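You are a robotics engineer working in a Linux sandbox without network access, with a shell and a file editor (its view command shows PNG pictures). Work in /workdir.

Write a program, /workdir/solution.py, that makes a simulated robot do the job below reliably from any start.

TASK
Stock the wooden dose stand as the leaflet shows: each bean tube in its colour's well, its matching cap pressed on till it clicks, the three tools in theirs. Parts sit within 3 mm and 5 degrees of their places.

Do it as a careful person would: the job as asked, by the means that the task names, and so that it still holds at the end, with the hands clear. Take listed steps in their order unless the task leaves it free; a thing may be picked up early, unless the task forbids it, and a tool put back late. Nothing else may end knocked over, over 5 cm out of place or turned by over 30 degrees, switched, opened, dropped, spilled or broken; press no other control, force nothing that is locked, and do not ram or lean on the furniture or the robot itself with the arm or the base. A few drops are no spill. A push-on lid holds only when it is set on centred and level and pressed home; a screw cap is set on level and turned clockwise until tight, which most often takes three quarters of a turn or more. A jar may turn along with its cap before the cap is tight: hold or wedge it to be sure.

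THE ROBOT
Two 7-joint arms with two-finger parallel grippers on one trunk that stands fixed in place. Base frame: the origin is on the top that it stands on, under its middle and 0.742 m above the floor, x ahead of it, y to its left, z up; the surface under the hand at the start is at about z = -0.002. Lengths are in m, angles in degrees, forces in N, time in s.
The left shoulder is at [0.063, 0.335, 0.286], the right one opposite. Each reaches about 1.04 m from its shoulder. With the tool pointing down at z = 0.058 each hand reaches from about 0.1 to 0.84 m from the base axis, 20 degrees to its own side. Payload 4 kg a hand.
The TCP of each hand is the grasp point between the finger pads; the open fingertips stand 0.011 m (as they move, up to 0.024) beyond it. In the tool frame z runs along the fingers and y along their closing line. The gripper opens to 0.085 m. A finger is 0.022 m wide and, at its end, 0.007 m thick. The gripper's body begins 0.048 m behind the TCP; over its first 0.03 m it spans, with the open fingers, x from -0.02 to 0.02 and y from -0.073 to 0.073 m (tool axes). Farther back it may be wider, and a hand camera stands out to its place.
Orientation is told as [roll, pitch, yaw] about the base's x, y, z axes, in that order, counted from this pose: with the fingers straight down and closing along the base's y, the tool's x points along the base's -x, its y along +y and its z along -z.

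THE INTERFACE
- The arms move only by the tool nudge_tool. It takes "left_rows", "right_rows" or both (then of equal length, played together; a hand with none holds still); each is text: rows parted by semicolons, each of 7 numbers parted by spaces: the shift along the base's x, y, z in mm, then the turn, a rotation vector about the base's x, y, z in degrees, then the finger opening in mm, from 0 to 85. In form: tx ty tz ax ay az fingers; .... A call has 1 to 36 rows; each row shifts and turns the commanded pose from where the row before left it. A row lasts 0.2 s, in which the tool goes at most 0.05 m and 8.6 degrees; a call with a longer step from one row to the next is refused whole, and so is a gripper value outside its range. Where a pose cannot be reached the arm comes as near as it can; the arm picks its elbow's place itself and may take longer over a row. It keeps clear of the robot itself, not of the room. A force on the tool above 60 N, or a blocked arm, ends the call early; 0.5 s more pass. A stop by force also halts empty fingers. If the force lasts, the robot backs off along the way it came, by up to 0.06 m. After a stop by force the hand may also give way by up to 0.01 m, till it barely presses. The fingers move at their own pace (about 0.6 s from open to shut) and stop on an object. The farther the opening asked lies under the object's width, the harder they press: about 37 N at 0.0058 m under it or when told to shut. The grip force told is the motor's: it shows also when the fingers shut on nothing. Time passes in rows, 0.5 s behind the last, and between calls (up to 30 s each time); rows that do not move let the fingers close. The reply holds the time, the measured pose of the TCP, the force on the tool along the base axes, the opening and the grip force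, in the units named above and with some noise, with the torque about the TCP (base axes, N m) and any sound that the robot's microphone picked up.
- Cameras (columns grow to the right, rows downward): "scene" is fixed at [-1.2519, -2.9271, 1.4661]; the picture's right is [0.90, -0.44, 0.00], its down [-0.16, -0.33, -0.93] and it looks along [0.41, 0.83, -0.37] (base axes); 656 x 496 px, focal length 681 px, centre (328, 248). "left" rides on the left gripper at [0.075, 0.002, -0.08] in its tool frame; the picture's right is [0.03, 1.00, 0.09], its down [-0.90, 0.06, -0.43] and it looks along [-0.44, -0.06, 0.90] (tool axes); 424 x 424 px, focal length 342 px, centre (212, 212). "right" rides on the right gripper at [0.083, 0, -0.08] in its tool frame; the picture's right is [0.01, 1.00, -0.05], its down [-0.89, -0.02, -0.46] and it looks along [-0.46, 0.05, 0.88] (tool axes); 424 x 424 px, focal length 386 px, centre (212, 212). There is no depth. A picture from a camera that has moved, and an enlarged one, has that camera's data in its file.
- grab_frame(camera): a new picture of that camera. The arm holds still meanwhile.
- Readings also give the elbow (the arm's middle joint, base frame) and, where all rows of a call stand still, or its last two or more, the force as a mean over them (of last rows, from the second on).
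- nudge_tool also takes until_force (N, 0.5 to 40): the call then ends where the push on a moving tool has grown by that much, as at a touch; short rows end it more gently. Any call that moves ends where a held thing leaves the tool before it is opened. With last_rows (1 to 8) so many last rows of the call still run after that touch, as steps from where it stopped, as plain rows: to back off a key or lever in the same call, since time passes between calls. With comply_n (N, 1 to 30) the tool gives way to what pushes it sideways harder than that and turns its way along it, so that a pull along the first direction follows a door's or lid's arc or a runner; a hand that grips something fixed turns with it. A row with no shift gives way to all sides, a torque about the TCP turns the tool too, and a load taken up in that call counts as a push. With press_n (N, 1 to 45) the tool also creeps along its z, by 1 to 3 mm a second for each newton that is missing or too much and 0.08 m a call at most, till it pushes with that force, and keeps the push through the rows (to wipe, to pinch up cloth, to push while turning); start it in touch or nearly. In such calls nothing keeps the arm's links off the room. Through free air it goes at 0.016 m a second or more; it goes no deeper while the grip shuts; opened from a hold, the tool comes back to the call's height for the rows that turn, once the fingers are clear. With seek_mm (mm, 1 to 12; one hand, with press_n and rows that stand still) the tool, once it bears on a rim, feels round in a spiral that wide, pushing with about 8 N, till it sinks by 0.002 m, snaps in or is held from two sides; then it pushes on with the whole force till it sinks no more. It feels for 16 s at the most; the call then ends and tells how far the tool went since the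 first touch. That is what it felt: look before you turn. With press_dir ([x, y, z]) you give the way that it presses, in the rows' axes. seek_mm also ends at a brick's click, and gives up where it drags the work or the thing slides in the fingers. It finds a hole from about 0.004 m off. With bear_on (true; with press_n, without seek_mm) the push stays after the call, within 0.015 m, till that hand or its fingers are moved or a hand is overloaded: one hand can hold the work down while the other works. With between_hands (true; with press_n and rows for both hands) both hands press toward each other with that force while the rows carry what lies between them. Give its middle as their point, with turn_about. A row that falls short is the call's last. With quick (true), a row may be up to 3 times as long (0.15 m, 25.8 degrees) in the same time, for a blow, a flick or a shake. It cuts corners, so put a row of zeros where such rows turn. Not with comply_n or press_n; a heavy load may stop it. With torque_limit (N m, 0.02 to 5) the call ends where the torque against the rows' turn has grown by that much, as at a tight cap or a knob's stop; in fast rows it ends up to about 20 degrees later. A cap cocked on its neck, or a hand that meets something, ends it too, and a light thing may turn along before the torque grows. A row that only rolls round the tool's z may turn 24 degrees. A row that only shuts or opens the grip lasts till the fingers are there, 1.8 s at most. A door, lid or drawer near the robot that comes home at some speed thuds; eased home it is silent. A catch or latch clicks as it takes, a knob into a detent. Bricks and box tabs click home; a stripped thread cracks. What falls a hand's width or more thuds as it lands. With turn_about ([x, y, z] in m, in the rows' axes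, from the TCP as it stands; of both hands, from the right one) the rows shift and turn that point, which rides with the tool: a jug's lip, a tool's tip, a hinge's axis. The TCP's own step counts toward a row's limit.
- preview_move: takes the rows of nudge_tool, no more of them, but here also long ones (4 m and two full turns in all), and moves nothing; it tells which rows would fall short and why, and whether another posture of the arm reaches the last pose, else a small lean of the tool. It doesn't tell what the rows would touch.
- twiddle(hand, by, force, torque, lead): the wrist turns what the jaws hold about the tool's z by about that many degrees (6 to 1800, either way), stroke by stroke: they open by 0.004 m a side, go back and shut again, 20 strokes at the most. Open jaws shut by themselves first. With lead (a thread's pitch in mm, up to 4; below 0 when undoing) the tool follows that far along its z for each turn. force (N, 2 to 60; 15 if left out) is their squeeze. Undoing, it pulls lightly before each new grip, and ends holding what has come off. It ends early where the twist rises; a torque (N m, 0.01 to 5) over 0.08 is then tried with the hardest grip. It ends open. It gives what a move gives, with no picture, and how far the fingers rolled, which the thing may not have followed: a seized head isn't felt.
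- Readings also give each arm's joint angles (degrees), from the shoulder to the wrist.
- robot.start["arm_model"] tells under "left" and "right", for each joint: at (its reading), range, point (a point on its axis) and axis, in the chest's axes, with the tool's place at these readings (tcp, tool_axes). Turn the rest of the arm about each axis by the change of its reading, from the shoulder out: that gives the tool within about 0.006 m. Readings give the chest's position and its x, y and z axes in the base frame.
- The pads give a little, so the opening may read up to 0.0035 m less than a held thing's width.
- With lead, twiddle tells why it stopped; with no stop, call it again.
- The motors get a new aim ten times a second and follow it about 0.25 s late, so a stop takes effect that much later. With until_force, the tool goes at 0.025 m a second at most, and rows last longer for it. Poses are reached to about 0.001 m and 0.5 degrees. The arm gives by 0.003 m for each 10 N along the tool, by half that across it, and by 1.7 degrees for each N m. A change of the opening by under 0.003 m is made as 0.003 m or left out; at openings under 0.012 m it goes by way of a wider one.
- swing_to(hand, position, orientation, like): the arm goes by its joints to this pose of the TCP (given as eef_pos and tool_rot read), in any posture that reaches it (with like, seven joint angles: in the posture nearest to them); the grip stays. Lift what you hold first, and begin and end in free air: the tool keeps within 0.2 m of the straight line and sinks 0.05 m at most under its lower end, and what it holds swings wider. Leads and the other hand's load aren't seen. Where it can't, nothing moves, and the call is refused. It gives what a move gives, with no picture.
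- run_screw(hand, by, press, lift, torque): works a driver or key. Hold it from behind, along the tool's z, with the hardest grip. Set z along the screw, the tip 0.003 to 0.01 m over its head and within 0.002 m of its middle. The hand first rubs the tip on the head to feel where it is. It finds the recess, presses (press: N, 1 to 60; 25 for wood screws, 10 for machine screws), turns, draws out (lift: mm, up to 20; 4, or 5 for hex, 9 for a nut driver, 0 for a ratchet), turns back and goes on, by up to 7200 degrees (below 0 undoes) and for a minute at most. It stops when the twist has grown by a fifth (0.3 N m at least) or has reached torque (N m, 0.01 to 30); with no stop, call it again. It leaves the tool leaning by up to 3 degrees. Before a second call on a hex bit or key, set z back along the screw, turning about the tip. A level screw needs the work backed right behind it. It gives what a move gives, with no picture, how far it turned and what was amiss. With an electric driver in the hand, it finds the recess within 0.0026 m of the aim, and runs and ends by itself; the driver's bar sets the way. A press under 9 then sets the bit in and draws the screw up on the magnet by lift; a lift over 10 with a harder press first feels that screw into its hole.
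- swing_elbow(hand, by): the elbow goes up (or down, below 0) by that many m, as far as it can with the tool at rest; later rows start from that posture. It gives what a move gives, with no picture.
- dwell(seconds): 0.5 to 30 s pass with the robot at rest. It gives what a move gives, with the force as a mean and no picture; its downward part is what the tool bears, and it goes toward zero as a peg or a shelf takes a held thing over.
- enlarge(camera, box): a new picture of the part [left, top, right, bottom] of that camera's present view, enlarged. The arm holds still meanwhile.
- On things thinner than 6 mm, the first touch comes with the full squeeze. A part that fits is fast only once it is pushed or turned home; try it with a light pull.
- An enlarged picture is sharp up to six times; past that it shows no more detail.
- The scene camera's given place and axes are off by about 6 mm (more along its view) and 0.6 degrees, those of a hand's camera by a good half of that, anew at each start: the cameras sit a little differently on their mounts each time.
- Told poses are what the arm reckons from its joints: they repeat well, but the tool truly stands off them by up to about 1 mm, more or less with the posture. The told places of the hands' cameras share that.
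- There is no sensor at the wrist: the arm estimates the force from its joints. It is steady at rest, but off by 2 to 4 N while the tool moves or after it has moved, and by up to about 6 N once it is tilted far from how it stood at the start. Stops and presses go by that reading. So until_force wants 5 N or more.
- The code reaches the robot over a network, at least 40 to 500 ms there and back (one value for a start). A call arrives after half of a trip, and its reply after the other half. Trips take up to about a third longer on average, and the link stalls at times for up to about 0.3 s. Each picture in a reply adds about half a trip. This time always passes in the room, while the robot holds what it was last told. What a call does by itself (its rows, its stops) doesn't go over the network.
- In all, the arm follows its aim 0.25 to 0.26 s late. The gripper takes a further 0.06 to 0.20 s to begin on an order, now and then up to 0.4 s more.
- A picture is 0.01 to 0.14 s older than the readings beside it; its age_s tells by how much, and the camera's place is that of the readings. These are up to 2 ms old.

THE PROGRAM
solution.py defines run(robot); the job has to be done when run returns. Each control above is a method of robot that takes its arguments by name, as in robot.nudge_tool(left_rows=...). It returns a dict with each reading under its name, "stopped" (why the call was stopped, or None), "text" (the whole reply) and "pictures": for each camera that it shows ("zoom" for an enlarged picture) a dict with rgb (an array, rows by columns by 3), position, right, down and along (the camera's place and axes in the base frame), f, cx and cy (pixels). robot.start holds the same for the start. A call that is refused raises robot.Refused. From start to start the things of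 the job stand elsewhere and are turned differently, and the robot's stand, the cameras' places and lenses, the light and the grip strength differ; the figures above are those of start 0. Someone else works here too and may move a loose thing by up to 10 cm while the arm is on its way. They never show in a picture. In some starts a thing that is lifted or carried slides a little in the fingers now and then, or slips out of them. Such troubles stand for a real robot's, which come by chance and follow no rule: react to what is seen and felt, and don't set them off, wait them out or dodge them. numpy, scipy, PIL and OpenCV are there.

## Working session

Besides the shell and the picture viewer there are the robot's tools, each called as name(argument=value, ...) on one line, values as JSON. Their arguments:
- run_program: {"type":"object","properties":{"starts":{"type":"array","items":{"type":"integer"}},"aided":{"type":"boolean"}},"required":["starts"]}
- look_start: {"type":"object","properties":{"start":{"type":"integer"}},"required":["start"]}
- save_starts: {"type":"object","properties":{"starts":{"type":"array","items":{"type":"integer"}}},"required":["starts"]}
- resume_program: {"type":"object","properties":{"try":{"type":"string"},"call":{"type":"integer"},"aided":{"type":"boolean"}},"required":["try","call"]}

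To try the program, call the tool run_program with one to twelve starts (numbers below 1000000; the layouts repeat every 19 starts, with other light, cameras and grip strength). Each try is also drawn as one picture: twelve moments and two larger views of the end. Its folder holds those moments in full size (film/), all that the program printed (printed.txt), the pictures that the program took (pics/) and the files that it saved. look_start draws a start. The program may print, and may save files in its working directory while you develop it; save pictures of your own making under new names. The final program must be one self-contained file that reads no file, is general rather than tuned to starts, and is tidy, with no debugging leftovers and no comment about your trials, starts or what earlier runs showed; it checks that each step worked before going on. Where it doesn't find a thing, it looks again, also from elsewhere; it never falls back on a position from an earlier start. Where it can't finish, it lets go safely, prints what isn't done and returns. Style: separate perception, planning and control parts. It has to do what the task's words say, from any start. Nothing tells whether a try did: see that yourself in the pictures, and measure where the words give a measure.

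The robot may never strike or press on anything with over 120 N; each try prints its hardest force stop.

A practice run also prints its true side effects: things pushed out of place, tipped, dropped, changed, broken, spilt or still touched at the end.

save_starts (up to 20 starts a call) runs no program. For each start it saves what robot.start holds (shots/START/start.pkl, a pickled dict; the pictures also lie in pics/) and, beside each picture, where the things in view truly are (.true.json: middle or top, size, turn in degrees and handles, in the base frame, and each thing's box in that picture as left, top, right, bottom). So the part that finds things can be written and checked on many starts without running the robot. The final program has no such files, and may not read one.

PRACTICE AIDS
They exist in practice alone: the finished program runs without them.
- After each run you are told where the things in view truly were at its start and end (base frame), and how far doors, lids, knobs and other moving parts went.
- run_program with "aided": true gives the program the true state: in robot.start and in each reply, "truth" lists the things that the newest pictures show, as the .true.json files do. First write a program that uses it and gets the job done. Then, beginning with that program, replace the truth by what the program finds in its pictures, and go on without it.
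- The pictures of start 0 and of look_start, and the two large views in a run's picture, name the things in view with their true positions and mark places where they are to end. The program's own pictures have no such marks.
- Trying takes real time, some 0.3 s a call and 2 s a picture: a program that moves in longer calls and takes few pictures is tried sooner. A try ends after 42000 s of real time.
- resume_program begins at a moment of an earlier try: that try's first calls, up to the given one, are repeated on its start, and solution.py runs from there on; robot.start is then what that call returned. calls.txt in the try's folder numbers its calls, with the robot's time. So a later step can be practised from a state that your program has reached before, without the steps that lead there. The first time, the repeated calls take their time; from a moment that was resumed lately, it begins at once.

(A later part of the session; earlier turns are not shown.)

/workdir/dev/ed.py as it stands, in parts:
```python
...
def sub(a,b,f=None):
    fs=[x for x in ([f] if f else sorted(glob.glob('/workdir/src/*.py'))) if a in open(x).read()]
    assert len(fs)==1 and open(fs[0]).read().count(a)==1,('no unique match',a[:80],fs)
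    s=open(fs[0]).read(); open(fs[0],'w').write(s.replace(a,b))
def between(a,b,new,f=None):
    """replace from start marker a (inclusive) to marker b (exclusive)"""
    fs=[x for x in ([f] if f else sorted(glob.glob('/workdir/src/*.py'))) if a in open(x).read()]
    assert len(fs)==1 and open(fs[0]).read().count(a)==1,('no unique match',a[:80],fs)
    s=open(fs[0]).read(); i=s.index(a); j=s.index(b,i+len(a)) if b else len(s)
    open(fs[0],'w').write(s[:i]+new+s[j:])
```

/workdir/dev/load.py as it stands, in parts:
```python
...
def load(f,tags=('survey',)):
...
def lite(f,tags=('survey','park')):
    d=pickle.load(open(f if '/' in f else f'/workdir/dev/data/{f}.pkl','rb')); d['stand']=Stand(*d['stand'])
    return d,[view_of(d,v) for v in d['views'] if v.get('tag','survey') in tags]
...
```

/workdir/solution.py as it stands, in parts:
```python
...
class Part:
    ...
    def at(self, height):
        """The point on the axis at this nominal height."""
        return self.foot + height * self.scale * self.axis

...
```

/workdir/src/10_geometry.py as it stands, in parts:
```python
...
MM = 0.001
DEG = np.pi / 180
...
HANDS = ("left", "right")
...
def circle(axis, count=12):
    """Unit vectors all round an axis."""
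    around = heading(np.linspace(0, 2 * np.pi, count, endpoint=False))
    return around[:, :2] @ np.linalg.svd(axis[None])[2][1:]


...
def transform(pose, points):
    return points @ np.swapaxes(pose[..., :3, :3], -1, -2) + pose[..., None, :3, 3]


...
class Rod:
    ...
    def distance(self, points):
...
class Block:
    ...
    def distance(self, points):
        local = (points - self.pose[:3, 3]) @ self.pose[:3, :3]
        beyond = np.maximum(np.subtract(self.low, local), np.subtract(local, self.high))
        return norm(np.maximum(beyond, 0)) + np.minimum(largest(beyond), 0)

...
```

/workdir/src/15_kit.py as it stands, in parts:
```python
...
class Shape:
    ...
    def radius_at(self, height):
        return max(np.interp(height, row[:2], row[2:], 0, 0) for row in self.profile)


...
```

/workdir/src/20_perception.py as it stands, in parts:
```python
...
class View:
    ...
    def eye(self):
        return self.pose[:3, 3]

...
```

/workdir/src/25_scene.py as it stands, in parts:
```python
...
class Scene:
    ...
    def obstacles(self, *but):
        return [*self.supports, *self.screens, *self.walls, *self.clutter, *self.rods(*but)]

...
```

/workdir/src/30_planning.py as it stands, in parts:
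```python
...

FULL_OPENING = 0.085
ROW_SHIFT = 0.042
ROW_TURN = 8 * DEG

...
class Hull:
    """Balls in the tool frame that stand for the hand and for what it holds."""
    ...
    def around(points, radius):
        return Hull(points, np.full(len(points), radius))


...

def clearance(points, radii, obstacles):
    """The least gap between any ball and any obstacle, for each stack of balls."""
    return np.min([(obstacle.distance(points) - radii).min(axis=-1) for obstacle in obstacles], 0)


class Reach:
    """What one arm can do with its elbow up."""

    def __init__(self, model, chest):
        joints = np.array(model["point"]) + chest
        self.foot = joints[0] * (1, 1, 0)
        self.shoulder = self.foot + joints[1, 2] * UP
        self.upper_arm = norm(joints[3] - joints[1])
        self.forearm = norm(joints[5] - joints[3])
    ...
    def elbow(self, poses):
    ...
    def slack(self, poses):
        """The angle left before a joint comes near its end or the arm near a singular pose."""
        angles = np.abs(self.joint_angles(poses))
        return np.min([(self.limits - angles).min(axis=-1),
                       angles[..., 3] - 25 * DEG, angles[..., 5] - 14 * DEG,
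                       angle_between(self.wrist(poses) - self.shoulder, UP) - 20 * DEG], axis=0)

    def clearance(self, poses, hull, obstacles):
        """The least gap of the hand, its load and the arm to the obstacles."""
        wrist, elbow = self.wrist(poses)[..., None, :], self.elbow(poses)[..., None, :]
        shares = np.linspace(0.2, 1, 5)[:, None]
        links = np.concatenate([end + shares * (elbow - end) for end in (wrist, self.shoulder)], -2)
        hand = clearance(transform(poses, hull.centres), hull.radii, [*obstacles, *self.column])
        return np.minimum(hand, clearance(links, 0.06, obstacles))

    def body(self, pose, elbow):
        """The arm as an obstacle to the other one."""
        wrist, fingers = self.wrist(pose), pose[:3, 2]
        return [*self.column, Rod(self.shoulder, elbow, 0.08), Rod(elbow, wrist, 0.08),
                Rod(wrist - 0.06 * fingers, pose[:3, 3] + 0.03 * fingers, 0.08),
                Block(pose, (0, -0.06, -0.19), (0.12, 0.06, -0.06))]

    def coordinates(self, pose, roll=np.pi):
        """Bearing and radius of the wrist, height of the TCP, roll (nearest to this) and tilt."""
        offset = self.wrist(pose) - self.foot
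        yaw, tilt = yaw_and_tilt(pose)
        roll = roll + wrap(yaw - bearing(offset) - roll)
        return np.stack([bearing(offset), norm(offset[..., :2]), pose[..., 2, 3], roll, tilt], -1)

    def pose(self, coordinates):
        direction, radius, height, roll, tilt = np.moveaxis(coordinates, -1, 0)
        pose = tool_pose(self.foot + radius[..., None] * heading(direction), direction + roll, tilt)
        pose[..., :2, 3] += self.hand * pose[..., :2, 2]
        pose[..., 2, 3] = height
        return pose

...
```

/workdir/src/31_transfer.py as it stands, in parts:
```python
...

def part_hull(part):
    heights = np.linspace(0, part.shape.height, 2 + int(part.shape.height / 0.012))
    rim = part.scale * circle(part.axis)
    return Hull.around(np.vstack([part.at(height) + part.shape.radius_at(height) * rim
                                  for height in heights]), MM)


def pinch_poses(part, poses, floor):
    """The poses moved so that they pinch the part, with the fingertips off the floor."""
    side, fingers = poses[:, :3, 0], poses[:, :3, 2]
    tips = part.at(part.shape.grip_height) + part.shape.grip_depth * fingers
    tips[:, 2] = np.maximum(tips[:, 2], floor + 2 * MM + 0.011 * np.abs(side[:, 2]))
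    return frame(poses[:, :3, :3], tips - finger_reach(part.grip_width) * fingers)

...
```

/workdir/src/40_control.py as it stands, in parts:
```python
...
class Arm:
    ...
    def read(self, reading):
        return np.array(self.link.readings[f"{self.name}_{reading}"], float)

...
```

```bash
cd /workdir && cat dev/phys_run.py dev/load.py dev/ed.py dev/scene_t.py dev/two.sh dev/lg.sh
```

```text
import sys,pickle,time
def run(robot):
    sys.stdout=open('log.txt','w',buffering=1); np.set_printoptions(suppress=True,linewidth=200,precision=4)
    link=Link(robot); arms={h:Arm(link,h) for h in HANDS}; rec=[]; truth={}
    def show(a,m,s=None):
        L=link.readings; extra=[l for l in L['text'].split('\n') if not l.startswith(('left_','right_','chest','time_s'))]
        print('  ',m,L['time_s'],a.read('eef_pos'),'F',a.read('contact_force'),'w',a.read('width'),a.read('grip_force'),s,str(extra)[:200])
    def go(a,c):
        s=a.follow(a.reach.sweep([a.coordinates,c])); a.raise_elbow()
        if s: print('STOP',s)
    def snap(a,tag,boxes=([0,0,424,424],[0,0,212,212],[212,0,424,212],[0,212,212,424],[212,212,424,424])):
        a.rest(1); ps=[]
        for box in boxes:
            r=robot.enlarge(camera=a.name,box=box); ps.append(r['pictures']['zoom'])
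            if len(ps)==1: T=r['truth']
        rec.append(dict(hand=a.name,pose=a.pose,pics=ps,truth=T,tag=tag,width=float(a.read('width'))))
        return T
    park={h:np.array([-s*16*DEG,0.30,0.71,np.pi,55*DEG]) for h,s in zip(HANDS,(1,-1))}
    for h in ('right','left'):
        a=arms[h]; c=a.coordinates; c2=c.copy(); c2[2]=0.38; a.follow(a.reach.sweep([c,c2]))
        go(a,a.reach.coordinates(tool_pose([0.33,0.2*np.sign(a.reach.foot[1]),0.39],90*DEG*np.sign(a.reach.foot[1]))))
        go(a,park[h]); print(h,a.read('joint angles'),a.reach.slack(a.aim)/DEG)
    for h,s in zip(HANDS,(1,-1)):
        a=arms[h]; go(a,np.r_[park[h][:2],0.595,np.pi,17*DEG]); snap(a,'park')
        for x,y,z,yaw,tilt in [(0.45,0.17,0.42,90,8),(0.24,0.14,0.42,90,8),(0.35,0.22,0.42,180,8),(0.38,0.18,0.42,265,8),(0.31,0.0,0.24,270,0),(0.30,0.0,0.24,180,-15),(0.31,0.0,0.24,90,15),(0.32,0.0,0.24,0,0)]:
            go(a,a.reach.coordinates(tool_pose([x,s*y,z],s*yaw*DEG,tilt*DEG)))
            for t in snap(a,'survey'): truth[(t['name'],round(t['centre'][0]*1000),round(t['centre'][1]*1000))]=t
        go(a,park[h])
    T=list(truth.values()); by=lambda n:[t for t in T if t['name']==n]
    mount={h:np.linalg.inv(r['pose'])@camera_pose(r['pics'][0]) for r in rec for h in [r['hand']]}
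    views=[View(join_quarters(r['pics'][0],r['pics'][1:]),r['hand'],mount[r['hand']],0.085) for r in rec]
    stand=find_stand(views); zs=[]
    for h in HANDS:
        a=arms[h]; a.opening=0; g=tool_pose((stand.wells[7]+stand.wells[8])/2+finger_reach(0)*UP,np.pi)
        go(a,a.reach.coordinates(shifted(g,0.2*UP))); a.slide(shifted(g,0.02*UP),0.04); a.rest(3); show(a,'before')
        s=a.slide(shifted(g,-0.02*UP),0.002,until_force=6); show(a,'touch',s); a.rest(3); show(a,'rest'); zs.append(a.pose[2,3]-finger_reach(0))
        a.slide(shifted(g,0.2*UP),0.04); a.opening=0.085; go(a,park[h])
    stand.pose[2,3]=np.mean(zs); stand,err=calibrate(views,stand); sc=stand.scale; print(zs,stand,by('dose stand'),by('tube cap')[0])
    floor=stand.table_height
    names={TUBE:'bean tube',CAP:'tube cap',MISTER:'bean mister',BRUSH:'grinder brush',FUNNEL:'dosing funnel'}
    mk=lambda sh,t:Part(sh,sc,np.r_[t['centre'][:2],t['foot_top_z'][0]],UP)
    parts={}
    ref=unit(np.array([[170,35,35],[220,100,30],[220,180,25],[40,120,55],[30,80,170],[95,50,150],[200,200,200.]]))
    for sh in (TUBE,CAP):
        P=[mk(sh,t) for t in by(names[sh])]; C=[]
        for p in P:
            cs=[]
            for v in views:
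                q=p.top[None] if sh is CAP else p.at(0.048)+0.0135*heading(bearing(v.eye-p.foot)+np.array([-0.4,0,0.4]))
                cs+=list(v.colours(q)[v.shows(q)])
            C.append(np.percentile(angle_between(np.array(cs)[:,None],ref),40,axis=0))
        for i,j in zip(*linear_sum_assignment(np.array(C))): P[i].well=j; parts[sh,j]=P[i]
    for sh,j in ((MISTER,7),(BRUSH,8),(FUNNEL,9)): parts[sh,j]=mk(sh,by(names[sh])[0])
    LF={(0.4397, 0.3192): {'centre': [0.627, -0.038, 0.13], 'size': [0.426, 0.195, 0.269], 'yaw': -90.0}, (0.3311, 0.3194): {'centre': [0.568, -0.044, 0.12], 'size': [0.4, 0.183, 0.253], 'yaw': -87.0}, (0.5422, 0.4458): {'centre': [0.626, 0.067, 0.138], 'size': [0.447, 0.205, 0.283], 'yaw': -79.0}, (0.5011, 0.3763): {'centre': [0.564, -0.016, 0.123], 'size': [0.412, 0.189, 0.26], 'yaw': -87.0}, (0.4287, 0.1654): {'centre': [0.534, -0.12, 0.128], 'size': [0.428, 0.196, 0.271], 'yaw': -95.0}, (0.4932, 0.2277): {'centre': [0.587, -0.052, 0.135], 'size': [0.436, 0.2, 0.275], 'yaw': -91.0}, (0.386, 0.2506): {'centre': [0.633, -0.067, 0.122], 'size': [0.394, 0.18, 0.249], 'yaw': -93.0}, (0.4715, 0.2711): {'centre': [0.54, -0.02, 0.138], 'size': [0.439, 0.201, 0.277], 'yaw': -91.0}, (0.3592, 0.2862): {'centre': [0.574, -0.092, 0.138], 'size': [0.452, 0.207, 0.285], 'yaw': -96.0}}; lf=(by('leaflet') or [t for t in robot.start['truth'] if t['name']=='leaflet'] or [LF[min(LF,key=lambda k:norm(np.array(k)-robot.start['left_eef_pos'][:2]))]])[0]; L=frame(turned((lf['yaw']+90)*DEG),np.r_[lf['centre'][:2],floor]); w,dp,hh=lf['size']
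    L=L@frame(turned(0,np.arctan2(0.13,hh)),(-dp/2-0.005,0,0))
    fixtures=[*MAST,Block(L,(0,-w/2,0),(0.06,w/2,hh*1.14)),Block(frame(),(-1,max(0.425,max(p.foot[1] for p in parts.values())+0.06),-1),(2,2,2)),Block(frame(),(max(0.69,max(p.foot[0] for p in parts.values())+0.06),-2,-1),(2,2,2))]
    for n in ('copper hopper',):
        for t in by(n): fixtures.append(Rod(np.r_[t['centre'][:2],0],np.r_[t['centre'][:2],0.07],0.047))
    def travel(a,pose,hull,obs):
        r=plan_route(a.reach,a.coordinates,a.reach.coordinates(pose),hull,obs)
        if r is None: raise Setback('no route')
        s=a.follow(r); print('   route',len(r),'zmax %.3f'%r[:,2,3].max(),'elbow %.3f'%norm(a.read("elbow") - a.reach.elbow(a.pose)))
        if s: show(a,'travel',s); raise Setback(s)
    def near(TT,sh,pt):
        c=[t for t in TT if t['name']==names[sh]]
        return min(c,key=lambda t:norm(np.array(t['centre'])-pt)) if c else None
    order=[(TUBE,i) for i in range(5)]+[(CAP,i) for i in range(5)]+[(TUBE,5),(TUBE,6),(CAP,5),(CAP,6),(FUNNEL,9),(BRUSH,8),(MISTER,7)]
    last=None; done=set()
    for sh,j in order:
        if (sh,j) not in parts or sh is CAP and (TUBE,j) not in done: continue
        p=parts[sh,j]; a=arms['right' if sh is CAP else 'left']; b=arms['left' if sh is CAP else 'right']; print('==',sh.name,j,p.foot); tag=f'{sh.name}{j}'
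        try:
            if last is b:
                travel(b,b.reach.pose(park[b.name]),hand_hull(0.05),[*fixtures,*a.reach.body(a.pose,a.read('elbow'))]); b.raise_elbow()
            last=a
            obs=[stand.block,*fixtures,*[q.rod for q in parts.values() if q is not p],*b.reach.body(b.pose,b.read('elbow'))]
            for k in range(3):
                t0=time.time(); G=plan_picks(a.reach,p,obs,floor)
                if not G: raise Setback('no grasp')
                g=G[0]; print('   grasp',np.array(yaw_and_tilt(g.pose))/DEG,g.merit,time.time()-t0)
                a.opening=g.opening; travel(a,g.above,hand_hull(round(g.opening,3)),obs+[p.rod])
                t=near(snap(a,tag+' hover'),sh,p.middle)
                if t and t['tilt']>20: raise Setback('lying')
                if t and norm(np.array(t['centre'][:2])-p.foot[:2])>0.002: print('   MOVED',t); p.foot=mk(sh,t).foot
                else: break
            s=a.slide(g.pose,0.005,until_force=8); t=near(snap(a,tag+' down'),sh,p.middle); show(a,'down',s); print('    ',t)
            a.set_fingers(0); show(a,'grip'); held=p.moved(np.linalg.inv(a.pose))
            s=a.slide(shifted(g.pose,0.05*UP)); show(a,'lift',s)
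            if s: raise Setback(s)
            foot=stand.wells[j]-0.028*sc*UP+(0.091*sc*UP if sh is CAP else 0)
            obs2=obs if sh is not CAP else [stand.block,*fixtures,*[q.rod for q in parts.values() if q is not p and q is not parts[TUBE,j]],*b.reach.body(b.pose,b.read('elbow'))]
            S=plan_settings(a.reach,held,foot,0.02 if sh is CAP else 0.04,obs2,floor)
            if not S: raise Setback('no setting')
            g=S[0]; print('   set',np.array(yaw_and_tilt(g.pose))/DEG,g.merit)
            travel(a,g.above,hand_hull(round(p.grip_width,3))+part_hull(held),obs)
            TT=snap(a,tag+' over'); t=near(TT,sh,held.moved(a.pose).middle); err=np.array(t['centre'])-held.moved(a.pose).middle; print('   in hand err',err/MM,t['tilt'])
            if sh is CAP: tt=near(TT,TUBE,foot-0.04*UP); print('   tube off',(tt['centre'][:2]-foot[:2])/MM,tt['tilt'])
            s=a.slide(shifted(g.pose,-0.012*UP),0.003,until_force=8); show(a,'insert',s); print('   foot z',(held.moved(a.pose).foot[2]-floor)/MM)
            if sh is CAP: s=a.slide(shifted(a.aim,-0.012*UP),0.002,until_force=14); show(a,'push',s)
            snap(a,tag+' in')
            p.foot=held.moved(a.pose).foot
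            a.set_fingers(g.opening)
            if sh is CAP:
                a.slide(shifted(a.aim,0.03*UP)); a.set_fingers(0); q=tool_pose(foot+(0.0163*sc+finger_reach(0))*UP,yaw_and_tilt(a.aim)[0]); a.slide(shifted(q,0.01*UP))
                s=a.slide(shifted(q,-0.01*UP),0.002,until_force=8); show(a,'tip',s)
                for k in range(12):
                    a.slide(shifted(a.aim,-0.0025*UP))
                    if 'snap' in link.readings['text'] or a.read('contact_force')[2]>45: break
                show(a,'press')
            s=a.slide(shifted(a.aim,0.06*UP)); done.add((sh,j)); t=near(snap(a,tag+' after'),sh,p.middle); print('   END',(t['centre'][:2]-foot[:2])/MM,t['tilt'],(np.array(t['foot_top_z'])-floor)/MM,s)
        except Exception as e:
            print('   SETBACK',repr(e),e.__traceback__.tb_lineno); TT=snap(a,tag+' lost'); print('   LOST',[(t['name'],t['centre'],t['tilt']) for t in TT if t['tilt']>5])
            a.slide(shifted(a.aim,0.06*UP)); a.set_fingers(0.06); snap(a,tag+' lost2')
    try:
      for h,s in zip(HANDS,(1,-1)):
        a=arms[h]; a.opening=0.085
        if a.aim[2,3]<0.3: a.slide(shifted(a.aim,0.1*UP))
        for x,y,z,yaw,tilt in [(0.45,0.17,0.42,90,8),(0.24,0.14,0.42,90,8),(0.35,0.22,0.42,180,8),(0.38,0.18,0.42,265,8)]:
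            go(a,a.reach.coordinates(tool_pose([x,s*y,z],s*yaw*DEG,tilt*DEG))); snap(a,'final')
        go(a,park[h])
    except Exception as e: print(e)
    pickle.dump(dict(stand=(stand.pose,stand.scale),start=robot.start,views=rec,truth=T),open('survey.pkl','wb'))
import glob,pickle,sys,time,os,warnings
for _f in sorted(glob.glob('/workdir/src/*.py')): exec(compile(open(_f).read(),_f,'exec'))
np.set_printoptions(suppress=True,linewidth=200)
NAMES={TUBE:'bean tube',CAP:'tube cap',MISTER:'bean mister',BRUSH:'grinder brush',FUNNEL:'dosing funnel'}
SETS=sorted(glob.glob('/workdir/runs/009_*/survey.pkl')+glob.glob('/workdir/runs/01[34]_*/survey.pkl'))
def load(f,tags=('survey',)):
    d=pickle.load(open(f,'rb')); st=d['start']
    d['mounts']={h:np.linalg.inv(frame(Rotation.from_euler('xyz',st[h+'_tool_rot'],degrees=True).as_matrix()@FINGERS_DOWN,st[h+'_eef_pos']))@camera_pose(st['pictures'][h]) for h in HANDS}
    d['err']={h:frame() for h in HANDS}
    g=lambda n:min([t for t in d['truth'] if t['name']==n],key=lambda t:t['centre'][2]); tt=[g(n) for n in NAMES.values()]
    c=f[:-4]+'.cal'
    if not os.path.exists(c):
        views=[view_of(d,v) for v in d['views'] if v.get('tag','survey')=='survey']
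        floor=np.mean([[t['foot_top_z'][0],t['centre'][2]-t['size'][2]/2,t['foot_top_z'][1]-t['size'][2]] for t in (tt[0],tt[1],tt[4])])
        s=find_stand(views); s.pose[2,3]=d['stand'][0][2,3] if 'stand' in d else floor+0.0412*tt[0]['size'][2]/0.1005
        s,err=calibrate(views,s); pickle.dump((s.pose,s.scale,err),open(c,'wb'))
    p,sc,d['err']=pickle.load(open(c,'rb')); d['stand']=Stand(p,sc)
    return d,[view_of(d,v) for v in d['views'] if v.get('tag','survey') in tags]
def view_of(d,v,fine=False):
    w=View(join_quarters(v['pics'][0],v['pics'][1:]) if fine else v['pics'][0],v['hand'],d['mounts'][v['hand']],min(v.get('width',0.085),0.085)); w.pose=w.told@d['err'][v['hand']]; w.rec=v
    return w
def mosaic(views,z,step=0.002):
    xs=np.arange(0.9,-0.1,-step); ys=np.arange(0.7,-0.65,-step)
    return np.nan_to_num(overlay(views,lattice(xs,ys,[z]).reshape(len(xs),len(ys),3)))
def mpx(p,step=0.002): return np.stack([(0.7-p[...,1])/step,(0.9-p[...,0])/step],-1)
def dots(im,uv,col=(0,255,0),r=0):
    for u,v in np.round(uv).reshape(-1,2).astype(int): cv2.circle(im,(int(u),int(v)),r,col,-1)
    return im
def save(ims,cols,f='/workdir/dev/s.png',gain=1.4):
    ims=[np.clip(i*float(gain),0,255).astype(np.uint8) for i in ims]
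    ims=[np.dstack([i]*3) if i.ndim==2 else i for i in ims]
    H=max(i.shape[0] for i in ims); W=max(i.shape[1] for i in ims)
    ims=[np.pad(i,((0,H-i.shape[0]),(0,W-i.shape[1]),(0,0))) for i in ims]
    while len(ims)%cols: ims.append(ims[0]*0)
    if os.path.exists(f): os.remove(f)
    cv2.imwrite(f,np.vstack([np.hstack(ims[i:i+cols]) for i in range(0,len(ims),cols)])[...,::-1])
LITE=sorted(glob.glob('/workdir/dev/data/*.pkl'))
def lite(f,tags=('survey','park')):
    d=pickle.load(open(f if '/' in f else f'/workdir/dev/data/{f}.pkl','rb')); d['stand']=Stand(*d['stand'])
    return d,[view_of(d,v) for v in d['views'] if v.get('tag','survey') in tags]
SH={s.name:s for s in NAMES}
def tpart(d,t):
    sh=[s for s in NAMES if NAMES[s]==t['name']][0]
    return Part(sh,d['stand'].scale,np.r_[t['centre'][:2],(t['foot_top_z'][0]+t['centre'][2]-t['size'][2]/2+t['foot_top_z'][1]-t['size'][2])/3],UP)
def target(d,v):
    sh=SH[v.rec['tag'].split()[0][:-1]]; c=[t for t in v.rec['truth'] if t['name']==NAMES[sh]]
    if not c: return None,None
    t=min(c,key=lambda t:norm(np.array(t['centre'][:2])-v.rec['pose'][:2,3])); return tpart(d,t),t
def crop(v,p,size=500,half=None,draw=True,others=()):
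    c=v.project(p.middle); h=half or 0.6*np.ptp(v.project(part_hull(p).centres),axis=0).max(); k=size/2/h
    M=np.array([[k,0,size/2-k*c[0]],[0,k,size/2-k*c[1]]]); im=cv2.warpAffine(v.rgb,M,(size,size),flags=cv2.INTER_CUBIC)
    im*=150/np.percentile(im,90)
    for q,col in zip(([p] if draw else [])+list(others),((0,255,0),(255,0,0),(0,0,255))):
        P=facing(q,v.eye); pts,_=outline(q.shape,(v.eye-q.foot)@P[:3,:3]/q.scale,160); dots(im,v.project(transform(P,pts*q.scale))*k+M[:,2],col,1 if size>300 else 0)
    return im
def true_parts(d,V,pal,T=None):
    parts={}
    for sh in NAMES:
        P=[tpart(d,t) for t in (T or d['truth']) if t['name']==NAMES[sh]]
        P=[p for i,p in enumerate(P) if all(norm(p.foot-q.foot)>0.005 for q in P[:i])]
        if sh in (TUBE,CAP):
            G=Part(sh,P[0].scale,np.array([p.foot for p in P]),np.tile(UP,(len(P),1))); C=[]
            for w in range(7):
                s,n=np.sum([evidence(v,G,[pal.likeness(v,m,w) for m in sh.cues],G.foot[:,2]) for v in V],0); C.append(-(s/(n+1e-6))[-1]*(0.3 if w==6 else 1))
            for w,i in zip(*linear_sum_assignment(np.array(C))): P[i].well=w; parts[sh,w]=P[i]
        elif P: w={MISTER:7,BRUSH:8,FUNNEL:9}[sh]; P[0].well=w; parts[sh,w]=P[0]
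    return parts
def scene_of(d,V):
    R=[Reach(d['start']['arm_model'][h],np.array(d['start']['chest position'])) for h in HANDS]
    S=Scene([v for v in V if v.eye[2]>0.4],d['stand'],[*MAST,*R[0].column,*R[1].column]); S.holder=find_holder([v for v in V if v.eye[2]>0.4],S.stand); S.R=R
    return S
TP=pickle.load(open('/workdir/dev/true.pkl','rb'))
def fill(S,f):
    S.parts={(SH[k[0]],k[1]):Part(SH[k[0]],S.stand.scale,p,UP,k[1]) for k,p in TP[f if '/' in f else f'/workdir/dev/data/{f}.pkl'].items()}
import traceback
def _hook(t,e,tb): print(' < '.join(f'{os.path.basename(x.filename)}:{x.lineno}' for x in traceback.extract_tb(tb)[::-1][:6]),repr(e)[:300])
sys.excepthook=_hook
import glob
def sub(a,b,f=None):
    fs=[x for x in ([f] if f else sorted(glob.glob('/workdir/src/*.py'))) if a in open(x).read()]
    assert len(fs)==1 and open(fs[0]).read().count(a)==1,('no unique match',a[:80],fs)
    s=open(fs[0]).read(); open(fs[0],'w').write(s.replace(a,b))
def between(a,b,new,f=None):
    """replace from start marker a (inclusive) to marker b (exclusive)"""
    fs=[x for x in ([f] if f else sorted(glob.glob('/workdir/src/*.py'))) if a in open(x).read()]
    assert len(fs)==1 and open(fs[0]).read().count(a)==1,('no unique match',a[:80],fs)
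    s=open(fs[0]).read(); i=s.index(a); j=s.index(b,i+len(a)) if b else len(s)
    open(fs[0],'w').write(s[:i]+new+s[j:])
exec(open('/workdir/dev/load.py').read())
TP=pickle.load(open('/workdir/dev/true.pkl','rb')); ims=[]
of=Scene.find
def find(self,step,views):
    t0=time.time(); s,p=of(self,step,views); t=TP[f].get((step[0].name,step[1]),p.foot); e=norm(p.foot-t)/MM
    if s<0.8 or e>2 or p.axis[2]<0.99 or time.time()-t0>6: print('   ',step[0].name,step[1],'%.2f err %.1f az %.2f %.0fs'%(s,e,p.axis[2],time.time()-t0))
    return s,p
Scene.find=find
for f in LITE[int(sys.argv[1])::2]:
    d,V=lite(f); s=d['stand']; t0=time.time()
    R=[Reach(d['start']['arm_model'][h],np.array(d['start']['chest position'])) for h in HANDS]
    S=Scene([v for v in V if v.eye[2]>0.4],s,[*MAST,*R[0].column,*R[1].column]); t1=time.time(); S.survey(V)
    print(f[-10:],len(S.parts),'%.0f+%.0fs'%(t1-t0,time.time()-t1),[b.pose[:2,3].round(3) for b in S.leaflets[1:]],S.holder[0].pose[:2,3].round(3),flush=True)
    m=mosaic([v for v in V if v.eye[2]>0.4],s.table_height)*1.2
    for b in S.leaflets[1:]: dots(m,mpx(b.pose[:3,3]),(255,0,0),3)
    ims.append(m[30:300,400:])
save(ims,8,f'/tmp/m{sys.argv[1]}.png',gain=1)
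(timeout 560 python3 $1 0 $2 > /tmp/o1 2>&1 & timeout 560 python3 $1 1 $2 > /tmp/o2 2>&1; wait; cat /tmp/o1 /tmp/o2)
sed "s/\"[a-z]* joints allow[^\"]*\"//; s/stopped in row \([0-9]*\) ([a-z]* hand): the force on the tool changed by as much as was asked.*/FORCE\1/" $1
```

```bash
cd /workdir && ls runs/014_start20 runs/014_start20/film | head -40; python3 - <<'E'
import cv2,numpy as np,glob
a=[cv2.imread(f'start0/pics/000_{c}.png') for c in ('scene','left','right')]
a[0]=cv2.resize(a[0],None,fx=424/496,fy=424/496)
cv2.imwrite('dev/s.png',np.hstack(a))
E
head -c 3000 runs/014_start20/log.txt
```

```text
runs/014_start20:
calls.txt
film
film.png
log.txt
printed.txt
solution.py
survey.cal
survey.pkl

runs/014_start20/film:
00_0s.png
01_40s.png
02_78s.png
03_102s.png
04_151s.png
05_215s.png
06_300s.png
07_421s.png
08_582s.png
09_681s.png
10_795s.png
11_899s.png
right [  4.3   6.8 -14.5  47.8   3.1  70.8  -1.3] 6.503225552280377
left [ -7.8   8.  -31.7  47.1   9.   71.3  -4. ] 6.503218151569071
   before 135.9 [ 0.3135 -0.0048  0.0825] F [-0.5 -0.3  0.6] w 0.0 25.3 None ["left joints allow a turn about the tool's z of: [290.0, -180.0]"]
   touch 139.4 [ 0.3133 -0.0053  0.0599] F [-0.6  0.8  0.2] w 0.0 24.6 stopped in row 14 (left hand): the force on the tool changed by as much as was asked; the commanded pose now lies on the row's line, as far along as the tool got ["left joints allow a turn about the tool's z of: [290.0, -180.0]", "stopped in row 14 (left hand): the force on the tool changed by as much as was asked; the commanded pose now lies on the row's line
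   rest 140.6 [ 0.3133 -0.0052  0.0599] F [-0.7  1.   0.1] w 0.0 25.3 None ["left joints allow a turn about the tool's z of: [290.0, -180.0]"]
   before 153.7 [ 0.3132 -0.0053  0.0822] F [-0.5 -1.   1.1] w 0.0 22.1 None ["right joints allow a turn about the tool's z of: [180.0, -290.0]"]
   touch 157.2 [ 0.3137 -0.0046  0.0602] F [-1.  -2.1  1.8] w 0.0 22.4 stopped in row 15 (right hand): the force on the tool changed by as much as was asked; the commanded pose now lies on the row's line, as far along as the tool got ["right joints allow a turn about the tool's z of: [180.0, -290.0]", "stopped in row 15 (right hand): the force on the tool changed by as much as was asked; the commanded pose now lies on the row's li
   rest 158.4 [ 0.3137 -0.0047  0.0602] F [-1.  -2.3  1.7] w 0.0 22.1 None ["right joints allow a turn about the tool's z of: [180.0, -290.0]"]
[np.float64(0.035710633682558925), np.float64(0.03601063368255892)] Stand(pose=array([[ 1.    , -0.0026,  0.    ,  0.3444],
       [ 0.0026,  1.    ,  0.    ,  0.023 ],
       [ 0.    ,  0.    ,  1.    ,  0.0359],
       [ 0.    ,  0.    ,  0.    ,  1.    ]]), scale=np.float64(0.975273978943495)) [{'name': 'dose stand', 'centre': [0.337, 0.023, 0.016], 'size': [0.28, 0.131, 0.04], 'yaw': -90.0, 'tilt': 0, 'foot_top_z': [-0.004, 0.036]}] {'name': 'tube cap', 'centre': [0.449, 0.007, 0.004], 'size': [0.032, 0.032, 0.016], 'yaw': -166.0, 'tilt': 0, 'foot_top_z': [-0.004, 0.012]}
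== tube 0 [ 0.191  0.3   -0.004]
   grasp [-180.  -24.] 0.9035053629641964 0.11283516883850098
   route 23 zmax 0.710 elbow 0.021
   down 176.2 [0.1949 0.3008 0.0854] F [-0.8 -0.7  1.4] w 0.044 0.1 None ["left joints allow a turn about the tool's z of: [290.0, -270.0]"]
     {'name': 'bean tube', 'centre': [0.191, 0.3, 0.045], 'size': [0.026, 0.026, 0.098], 'yaw': 71.0, 'tilt': 0, 'foot_top_z': [-0.004, 0.094]}
   grip 178.2 [0.1949 0.3008 0.0855] F [-1.1 -0.3  1.7] w 0.0259 30.4 None ["left joints allow a turn about the tool's z of: [290.0, -270.0]"]
   lift 179.4 [0.1949 0.3008 0.1354] F [-0.1 -1.1 -0.8] w 0.0259 30.4 None ["left joints allow a turn about the tool's z of: [290.0, -250.0]"]
   set [-210.  -24.] 1.299383479363476
   route 12 zmax 0.163 elbow 0.012
   in hand err [0.3028 0.0181 0.3829] 1
   insert 188.0 [0.3
```

View /workdir/dev/s.png

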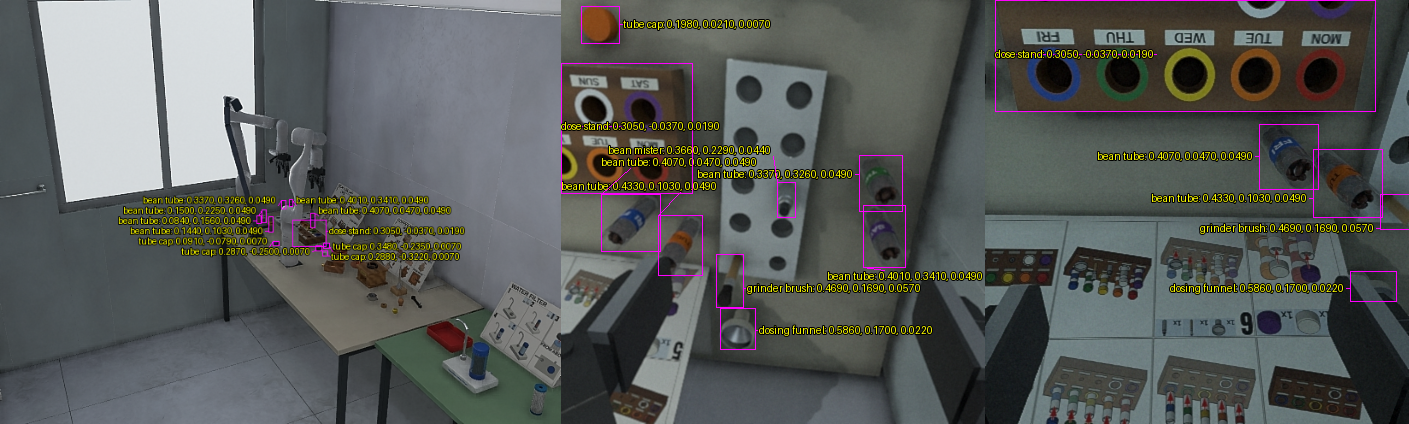

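```bash
cd /workdir && for s in 20 21 25 28 32 33 34 35; do echo "--- $s"; grep -B4 -E "STOP|SETBACK|MOVED" runs/014_start$s/log.txt | grep -vE "^ +\{" | sed 's/\["[a-z]* joints allow.*//' | cut -c1-150 | head -24; done
```

```text
--- 20
--- 21
   END [-0.1207  0.3984] 0 [106.6187 123.6187] None
== cap 1 [ 0.378 -0.231 -0.006]
   grasp [-108.   -0.] 1.1336892979922375 0.0914297103881836
   route 17 zmax 0.186 elbow 0.045
   MOVED {'name': 'tube cap', 'centre': [0.358, -0.291, 0.002], 'size': [0.034, 0.034, 0.017], 'yaw': 84.0, 'tilt': 0, 'foot_top_z': [-0.006, 0.01]}
--
   grip 656.5 [0.0939 0.0612 0.0207] F [2.5 1.  1.2] w 0.0339 35.9 None 
   lift 658.0 [0.094  0.0605 0.071 ] F [-2.4  0.  -1.6] w 0.0339 36.0 None 
   set [-132.      -23.9005] 1.246000680047171
   SETBACK Setback('no route') 942
--
   route 19 zmax 0.710 elbow 0.007
   grasp [-174.  -36.] 0.886579669977641 0.043128252029418945
   route 25 zmax 0.710 elbow 0.012
   travel 736.1 [0.1713 0.3044 0.1364] F [-1.4  2.   0. ] w 0.0678 0.3 stopped in row 25 (left hand): the arm was blocked (upper arm on something outs
   SETBACK Setback('stopped in row 25 (left hand): the arm was blocked (upper arm on something outside); the commanded pose is now the measured one') 
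--- 25
   lift 165.8 [ 0.4725 -0.0303  0.138 ] F [ 0.5  0.3 -0.2] w 0.0261 35.8 None 
   set [-204.    -0.1] 1.2998630899414736
   route 12 zmax 0.165 elbow 0.010
   travel 167.8 [0.4341 0.0987 0.1655] F [ 0.9 -0.3  1.4] w 0.0 26.8 stopped in row 7 (left hand): the held thing left the tool; the commanded pose is
   SETBACK Setback('stopped in row 7 (left hand): the held thing left the tool; the commanded pose is now the measured one') 942
--- 28
--- 32
== tube 6 [ 0.471  0.373 -0.003]
   grasp [ 90. -12.] 1.111680102304883 0.27260756492614746
   route 15 zmax 0.160 elbow 0.052
   travel 774.4 [0.4694 0.3541 0.161 ] F [ 2.  -1.9 -3.2] w 0.044 0.0 stopped in row 14 (left hand): the arm was blocked (upper arm on something outsi
   SETBACK Setback('stopped in row 14 (left hand): the arm was blocked (upper arm on something outside); the commanded pose is now the measured one') 
--- 33
   lift 729.5 [0.4463 0.2513 0.126 ] F [ 1.1 -0.3 -1.9] w 0.0176 34.3 None 
   set [-234.     0.2] 0.8375026463299129
   route 18 zmax 0.225 elbow 0.058
   travel 732.5 [0.4044 0.053  0.2254] F [ 3.1 -0.1 -2.6] w 0.0 27.5 stopped in row 11 (left hand): the held thing left the tool; the commanded pose i
   SETBACK Setback('stopped in row 11 (left hand): the held thing left the tool; the commanded pose is now the measured one') 942
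--- 34
   press 411.9 [0.2951 0.0946 0.141 ] F [-2.6 -6.  28.7] w 0.0 26.0 None 
   END [-0.6708  0.4658] 0 [101.5833 118.5833] None
== cap 1 [ 0.079 -0.063  0.   ]
   grasp [-192.  -24.] 0.6977118276440816 0.315493106842041
   SETBACK Setback('no route') 928
--
== brush 8 [0.457 0.26  0.006]
   grasp [84. -0.] 1.2699802483657474 0.0989065170288086
   route 15 zmax 0.160 elbow 0.065
   travel 849.3 [0.4546 0.2082 0.1601] F [ 3.5 -0.1  1.2] w 0.0307 0.2 stopped in row 15 (left hand): the arm was blocked (upper arm on something outs
   SETBACK Setback('stopped in row 15 (left hand): the arm was blocked (upper arm on something outside); the commanded pose is now the measured one') 
--- 35
   END [0.9469 0.1384] 0 [105.9514 122.9514] None
== tube 5 [ 0.079  0.251 -0.005]
   route 19 zmax 0.710 elbow 0.023
   grasp [-258.  -36.] 0.7639539824212124 0.033896684646606445
   SETBACK Setback('no route') 928
```

```bash
cd /workdir && cat > dev/cover.py <<'E'
exec(open('/workdir/dev/load.py').read())
d,V=lite('014_21')
R={h:Reach(d['start']['arm_model'][h],np.array(d['start']['chest position'])) for h in HANDS}
for v in V:
    if v.hand=='left':
        c=R['left'].coordinates(v.rec['pose']); print((c/[DEG,1,1,DEG,DEG]).round(2),R['left'].elbow(v.rec['pose']).round(3),(R['left'].slack(v.rec['pose'])/DEG).round(),v.eye.round(2),(v.eye-v.pose[:3,2]*v.eye[2]/v.pose[2,2]).round(2))
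E
python3 dev/cover.py
```

```text
[-16.2    0.3    0.59 180.26  16.9 ] [0.106 0.317 0.704] 2.0 [0.49 0.21 0.7 ] [0.41 0.21 0.  ]
[-16.62   0.41   0.42 106.81   8.  ] [0.151 0.303 0.696] 19.0 [0.45 0.1  0.51] [0.43 0.24 0.  ]
[-39.42   0.23   0.42 129.14   7.9 ] [-0.002  0.381  0.699] 8.0 [0.24 0.07 0.51] [0.23 0.21 0.  ]
[-24.3    0.27   0.42 204.33   8.  ] [0.021 0.348 0.704] 12.0 [0.42 0.22 0.51] [0.28 0.2  0.  ]
[-31.38   0.37   0.42 296.28   8.  ] [0.108 0.3   0.703] 14.0 [0.38 0.25 0.51] [0.39 0.11 0.  ]
[-53.01   0.41   0.24 323.11   0.3 ] [0.139 0.225 0.686] 20.0 [0.31 0.08 0.32] [ 0.32 -0.06  0.  ]
[-45.83   0.46   0.24 225.83 -14.9 ] [0.181 0.206 0.669] 36.0 [0.4 0.  0.3] [ 0.16 -0.01  0.  ]
[-45.03   0.35   0.24 135.    15.  ] [0.119 0.271 0.698] 34.0 [ 0.31 -0.06  0.34] [ 0.3  -0.01  0.  ]
[-51.72   0.42   0.24  51.72   0.1 ] [0.145 0.223 0.684] 35.0 [ 0.24 -0.    0.32] [0.38 0.01 0.  ]
```

```bash
cd /workdir && python3 - <<'E'
exec(open('dev/ed.py').read())
between('def clearance(points, radii, obstacles):','class Reach:','''def part_hull(part):
    heights = np.linspace(0, part.shape.height, 2 + int(part.shape.height / 0.012))
    rim = part.scale * circle(part.axis)
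    return Hull.around(np.vstack([part.at(height) + part.shape.radius_at(height) * rim
                                  for height in heights]), MM)


def clearance(points, radii, obstacles):
    """The least gap between any ball and any obstacle, for each stack of balls."""
    return np.min([(obstacle.distance(points) - radii).min(axis=-1) for obstacle in obstacles], 0)


''')
between('    def clearance(self, poses, hull, obstacles):','    def body(self','''    def clearance(self, poses, hull, obstacles):
        """The least gap of the hand, its load and the arm to the obstacles. The elbow strays from
        its planned place, so gaps count for less toward it."""
        wrist, elbow = self.wrist(poses)[..., None, :], self.elbow(poses)[..., None, :]
        shares = np.linspace(0.2, 1, 5)
        links = np.stack([end + shares[:, None] * (elbow - end) for end in (wrist, self.shoulder)], -2)
        arm = (clearance(links, LINK_RADIUS, obstacles) / (2.5 * shares)).min(axis=-1)
        hand = clearance(transform(poses, hull.centres), hull.radii, [*obstacles, *self.column])
        return np.minimum(arm, hand)

''')
between('    def body(self, pose, elbow):','        return [*self.column','''    def body(self, pose):
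        """The arm as an obstacle to the other one."""
        wrist, elbow, fingers = self.wrist(pose), self.elbow(pose), pose[:3, 2]
''')
sub('FULL_OPENING = 0.085\n','FULL_OPENING = 0.085\nLINK_RADIUS = 0.047\n')
E
grep -n "column" src/*.py
```

```text
src/10_geometry.py:180:    link_pose = frame(np.column_stack([[1, 0, 0], link, np.cross([1, 0, 0], link)]), knuckle)
src/20_perception.py:24:    axes = np.column_stack([picture["right"], picture["down"], picture["along"]])
src/20_perception.py:32:    for (row, column), quarter in zip(itertools.product((0, height), (0, width)), quarters):
src/20_perception.py:33:        tile = rgb[row:row + height, column:column + width]
src/21_stand.py:75:    return np.column_stack([across[:, :2], np.cross(lever, across)[:, 2], across[:, 2],
src/21_stand.py:92:            rows.append(np.column_stack([stand_jacobian(stand, points, across)[:, :3], offsets,
src/21_stand.py:113:            rows.append(np.column_stack([stand_jacobian(stand, points, across),
src/23_parts.py:66:    return [np.array(column) for column in zip(*rows)]
src/23_parts.py:136:    edges, tangents, spots, shares = (column[index] for column in templates(guesses.shape, near))
src/23_parts.py:148:    shares = np.column_stack([np.ones(len(index)), shares]).T
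src/23_parts.py:221:            rows.append(np.column_stack([across @ axes, np.cross(points - pivot, across) @ axes,
src/25_scene.py:145:        feet = load.grip + np.column_stack([x, 0 * x, z]) - norm(load.grip - load.foot) * axes
src/30_planning.py:73:        self.column = (Rod(self.foot, self.shoulder, 0.05),
src/30_planning.py:113:        hand = clearance(transform(poses, hull.centres), hull.radii, [*obstacles, *self.column])
src/30_planning.py:119:        return [*self.column, Rod(self.shoulder, elbow, 0.08), Rod(elbow, wrist, 0.08),
```

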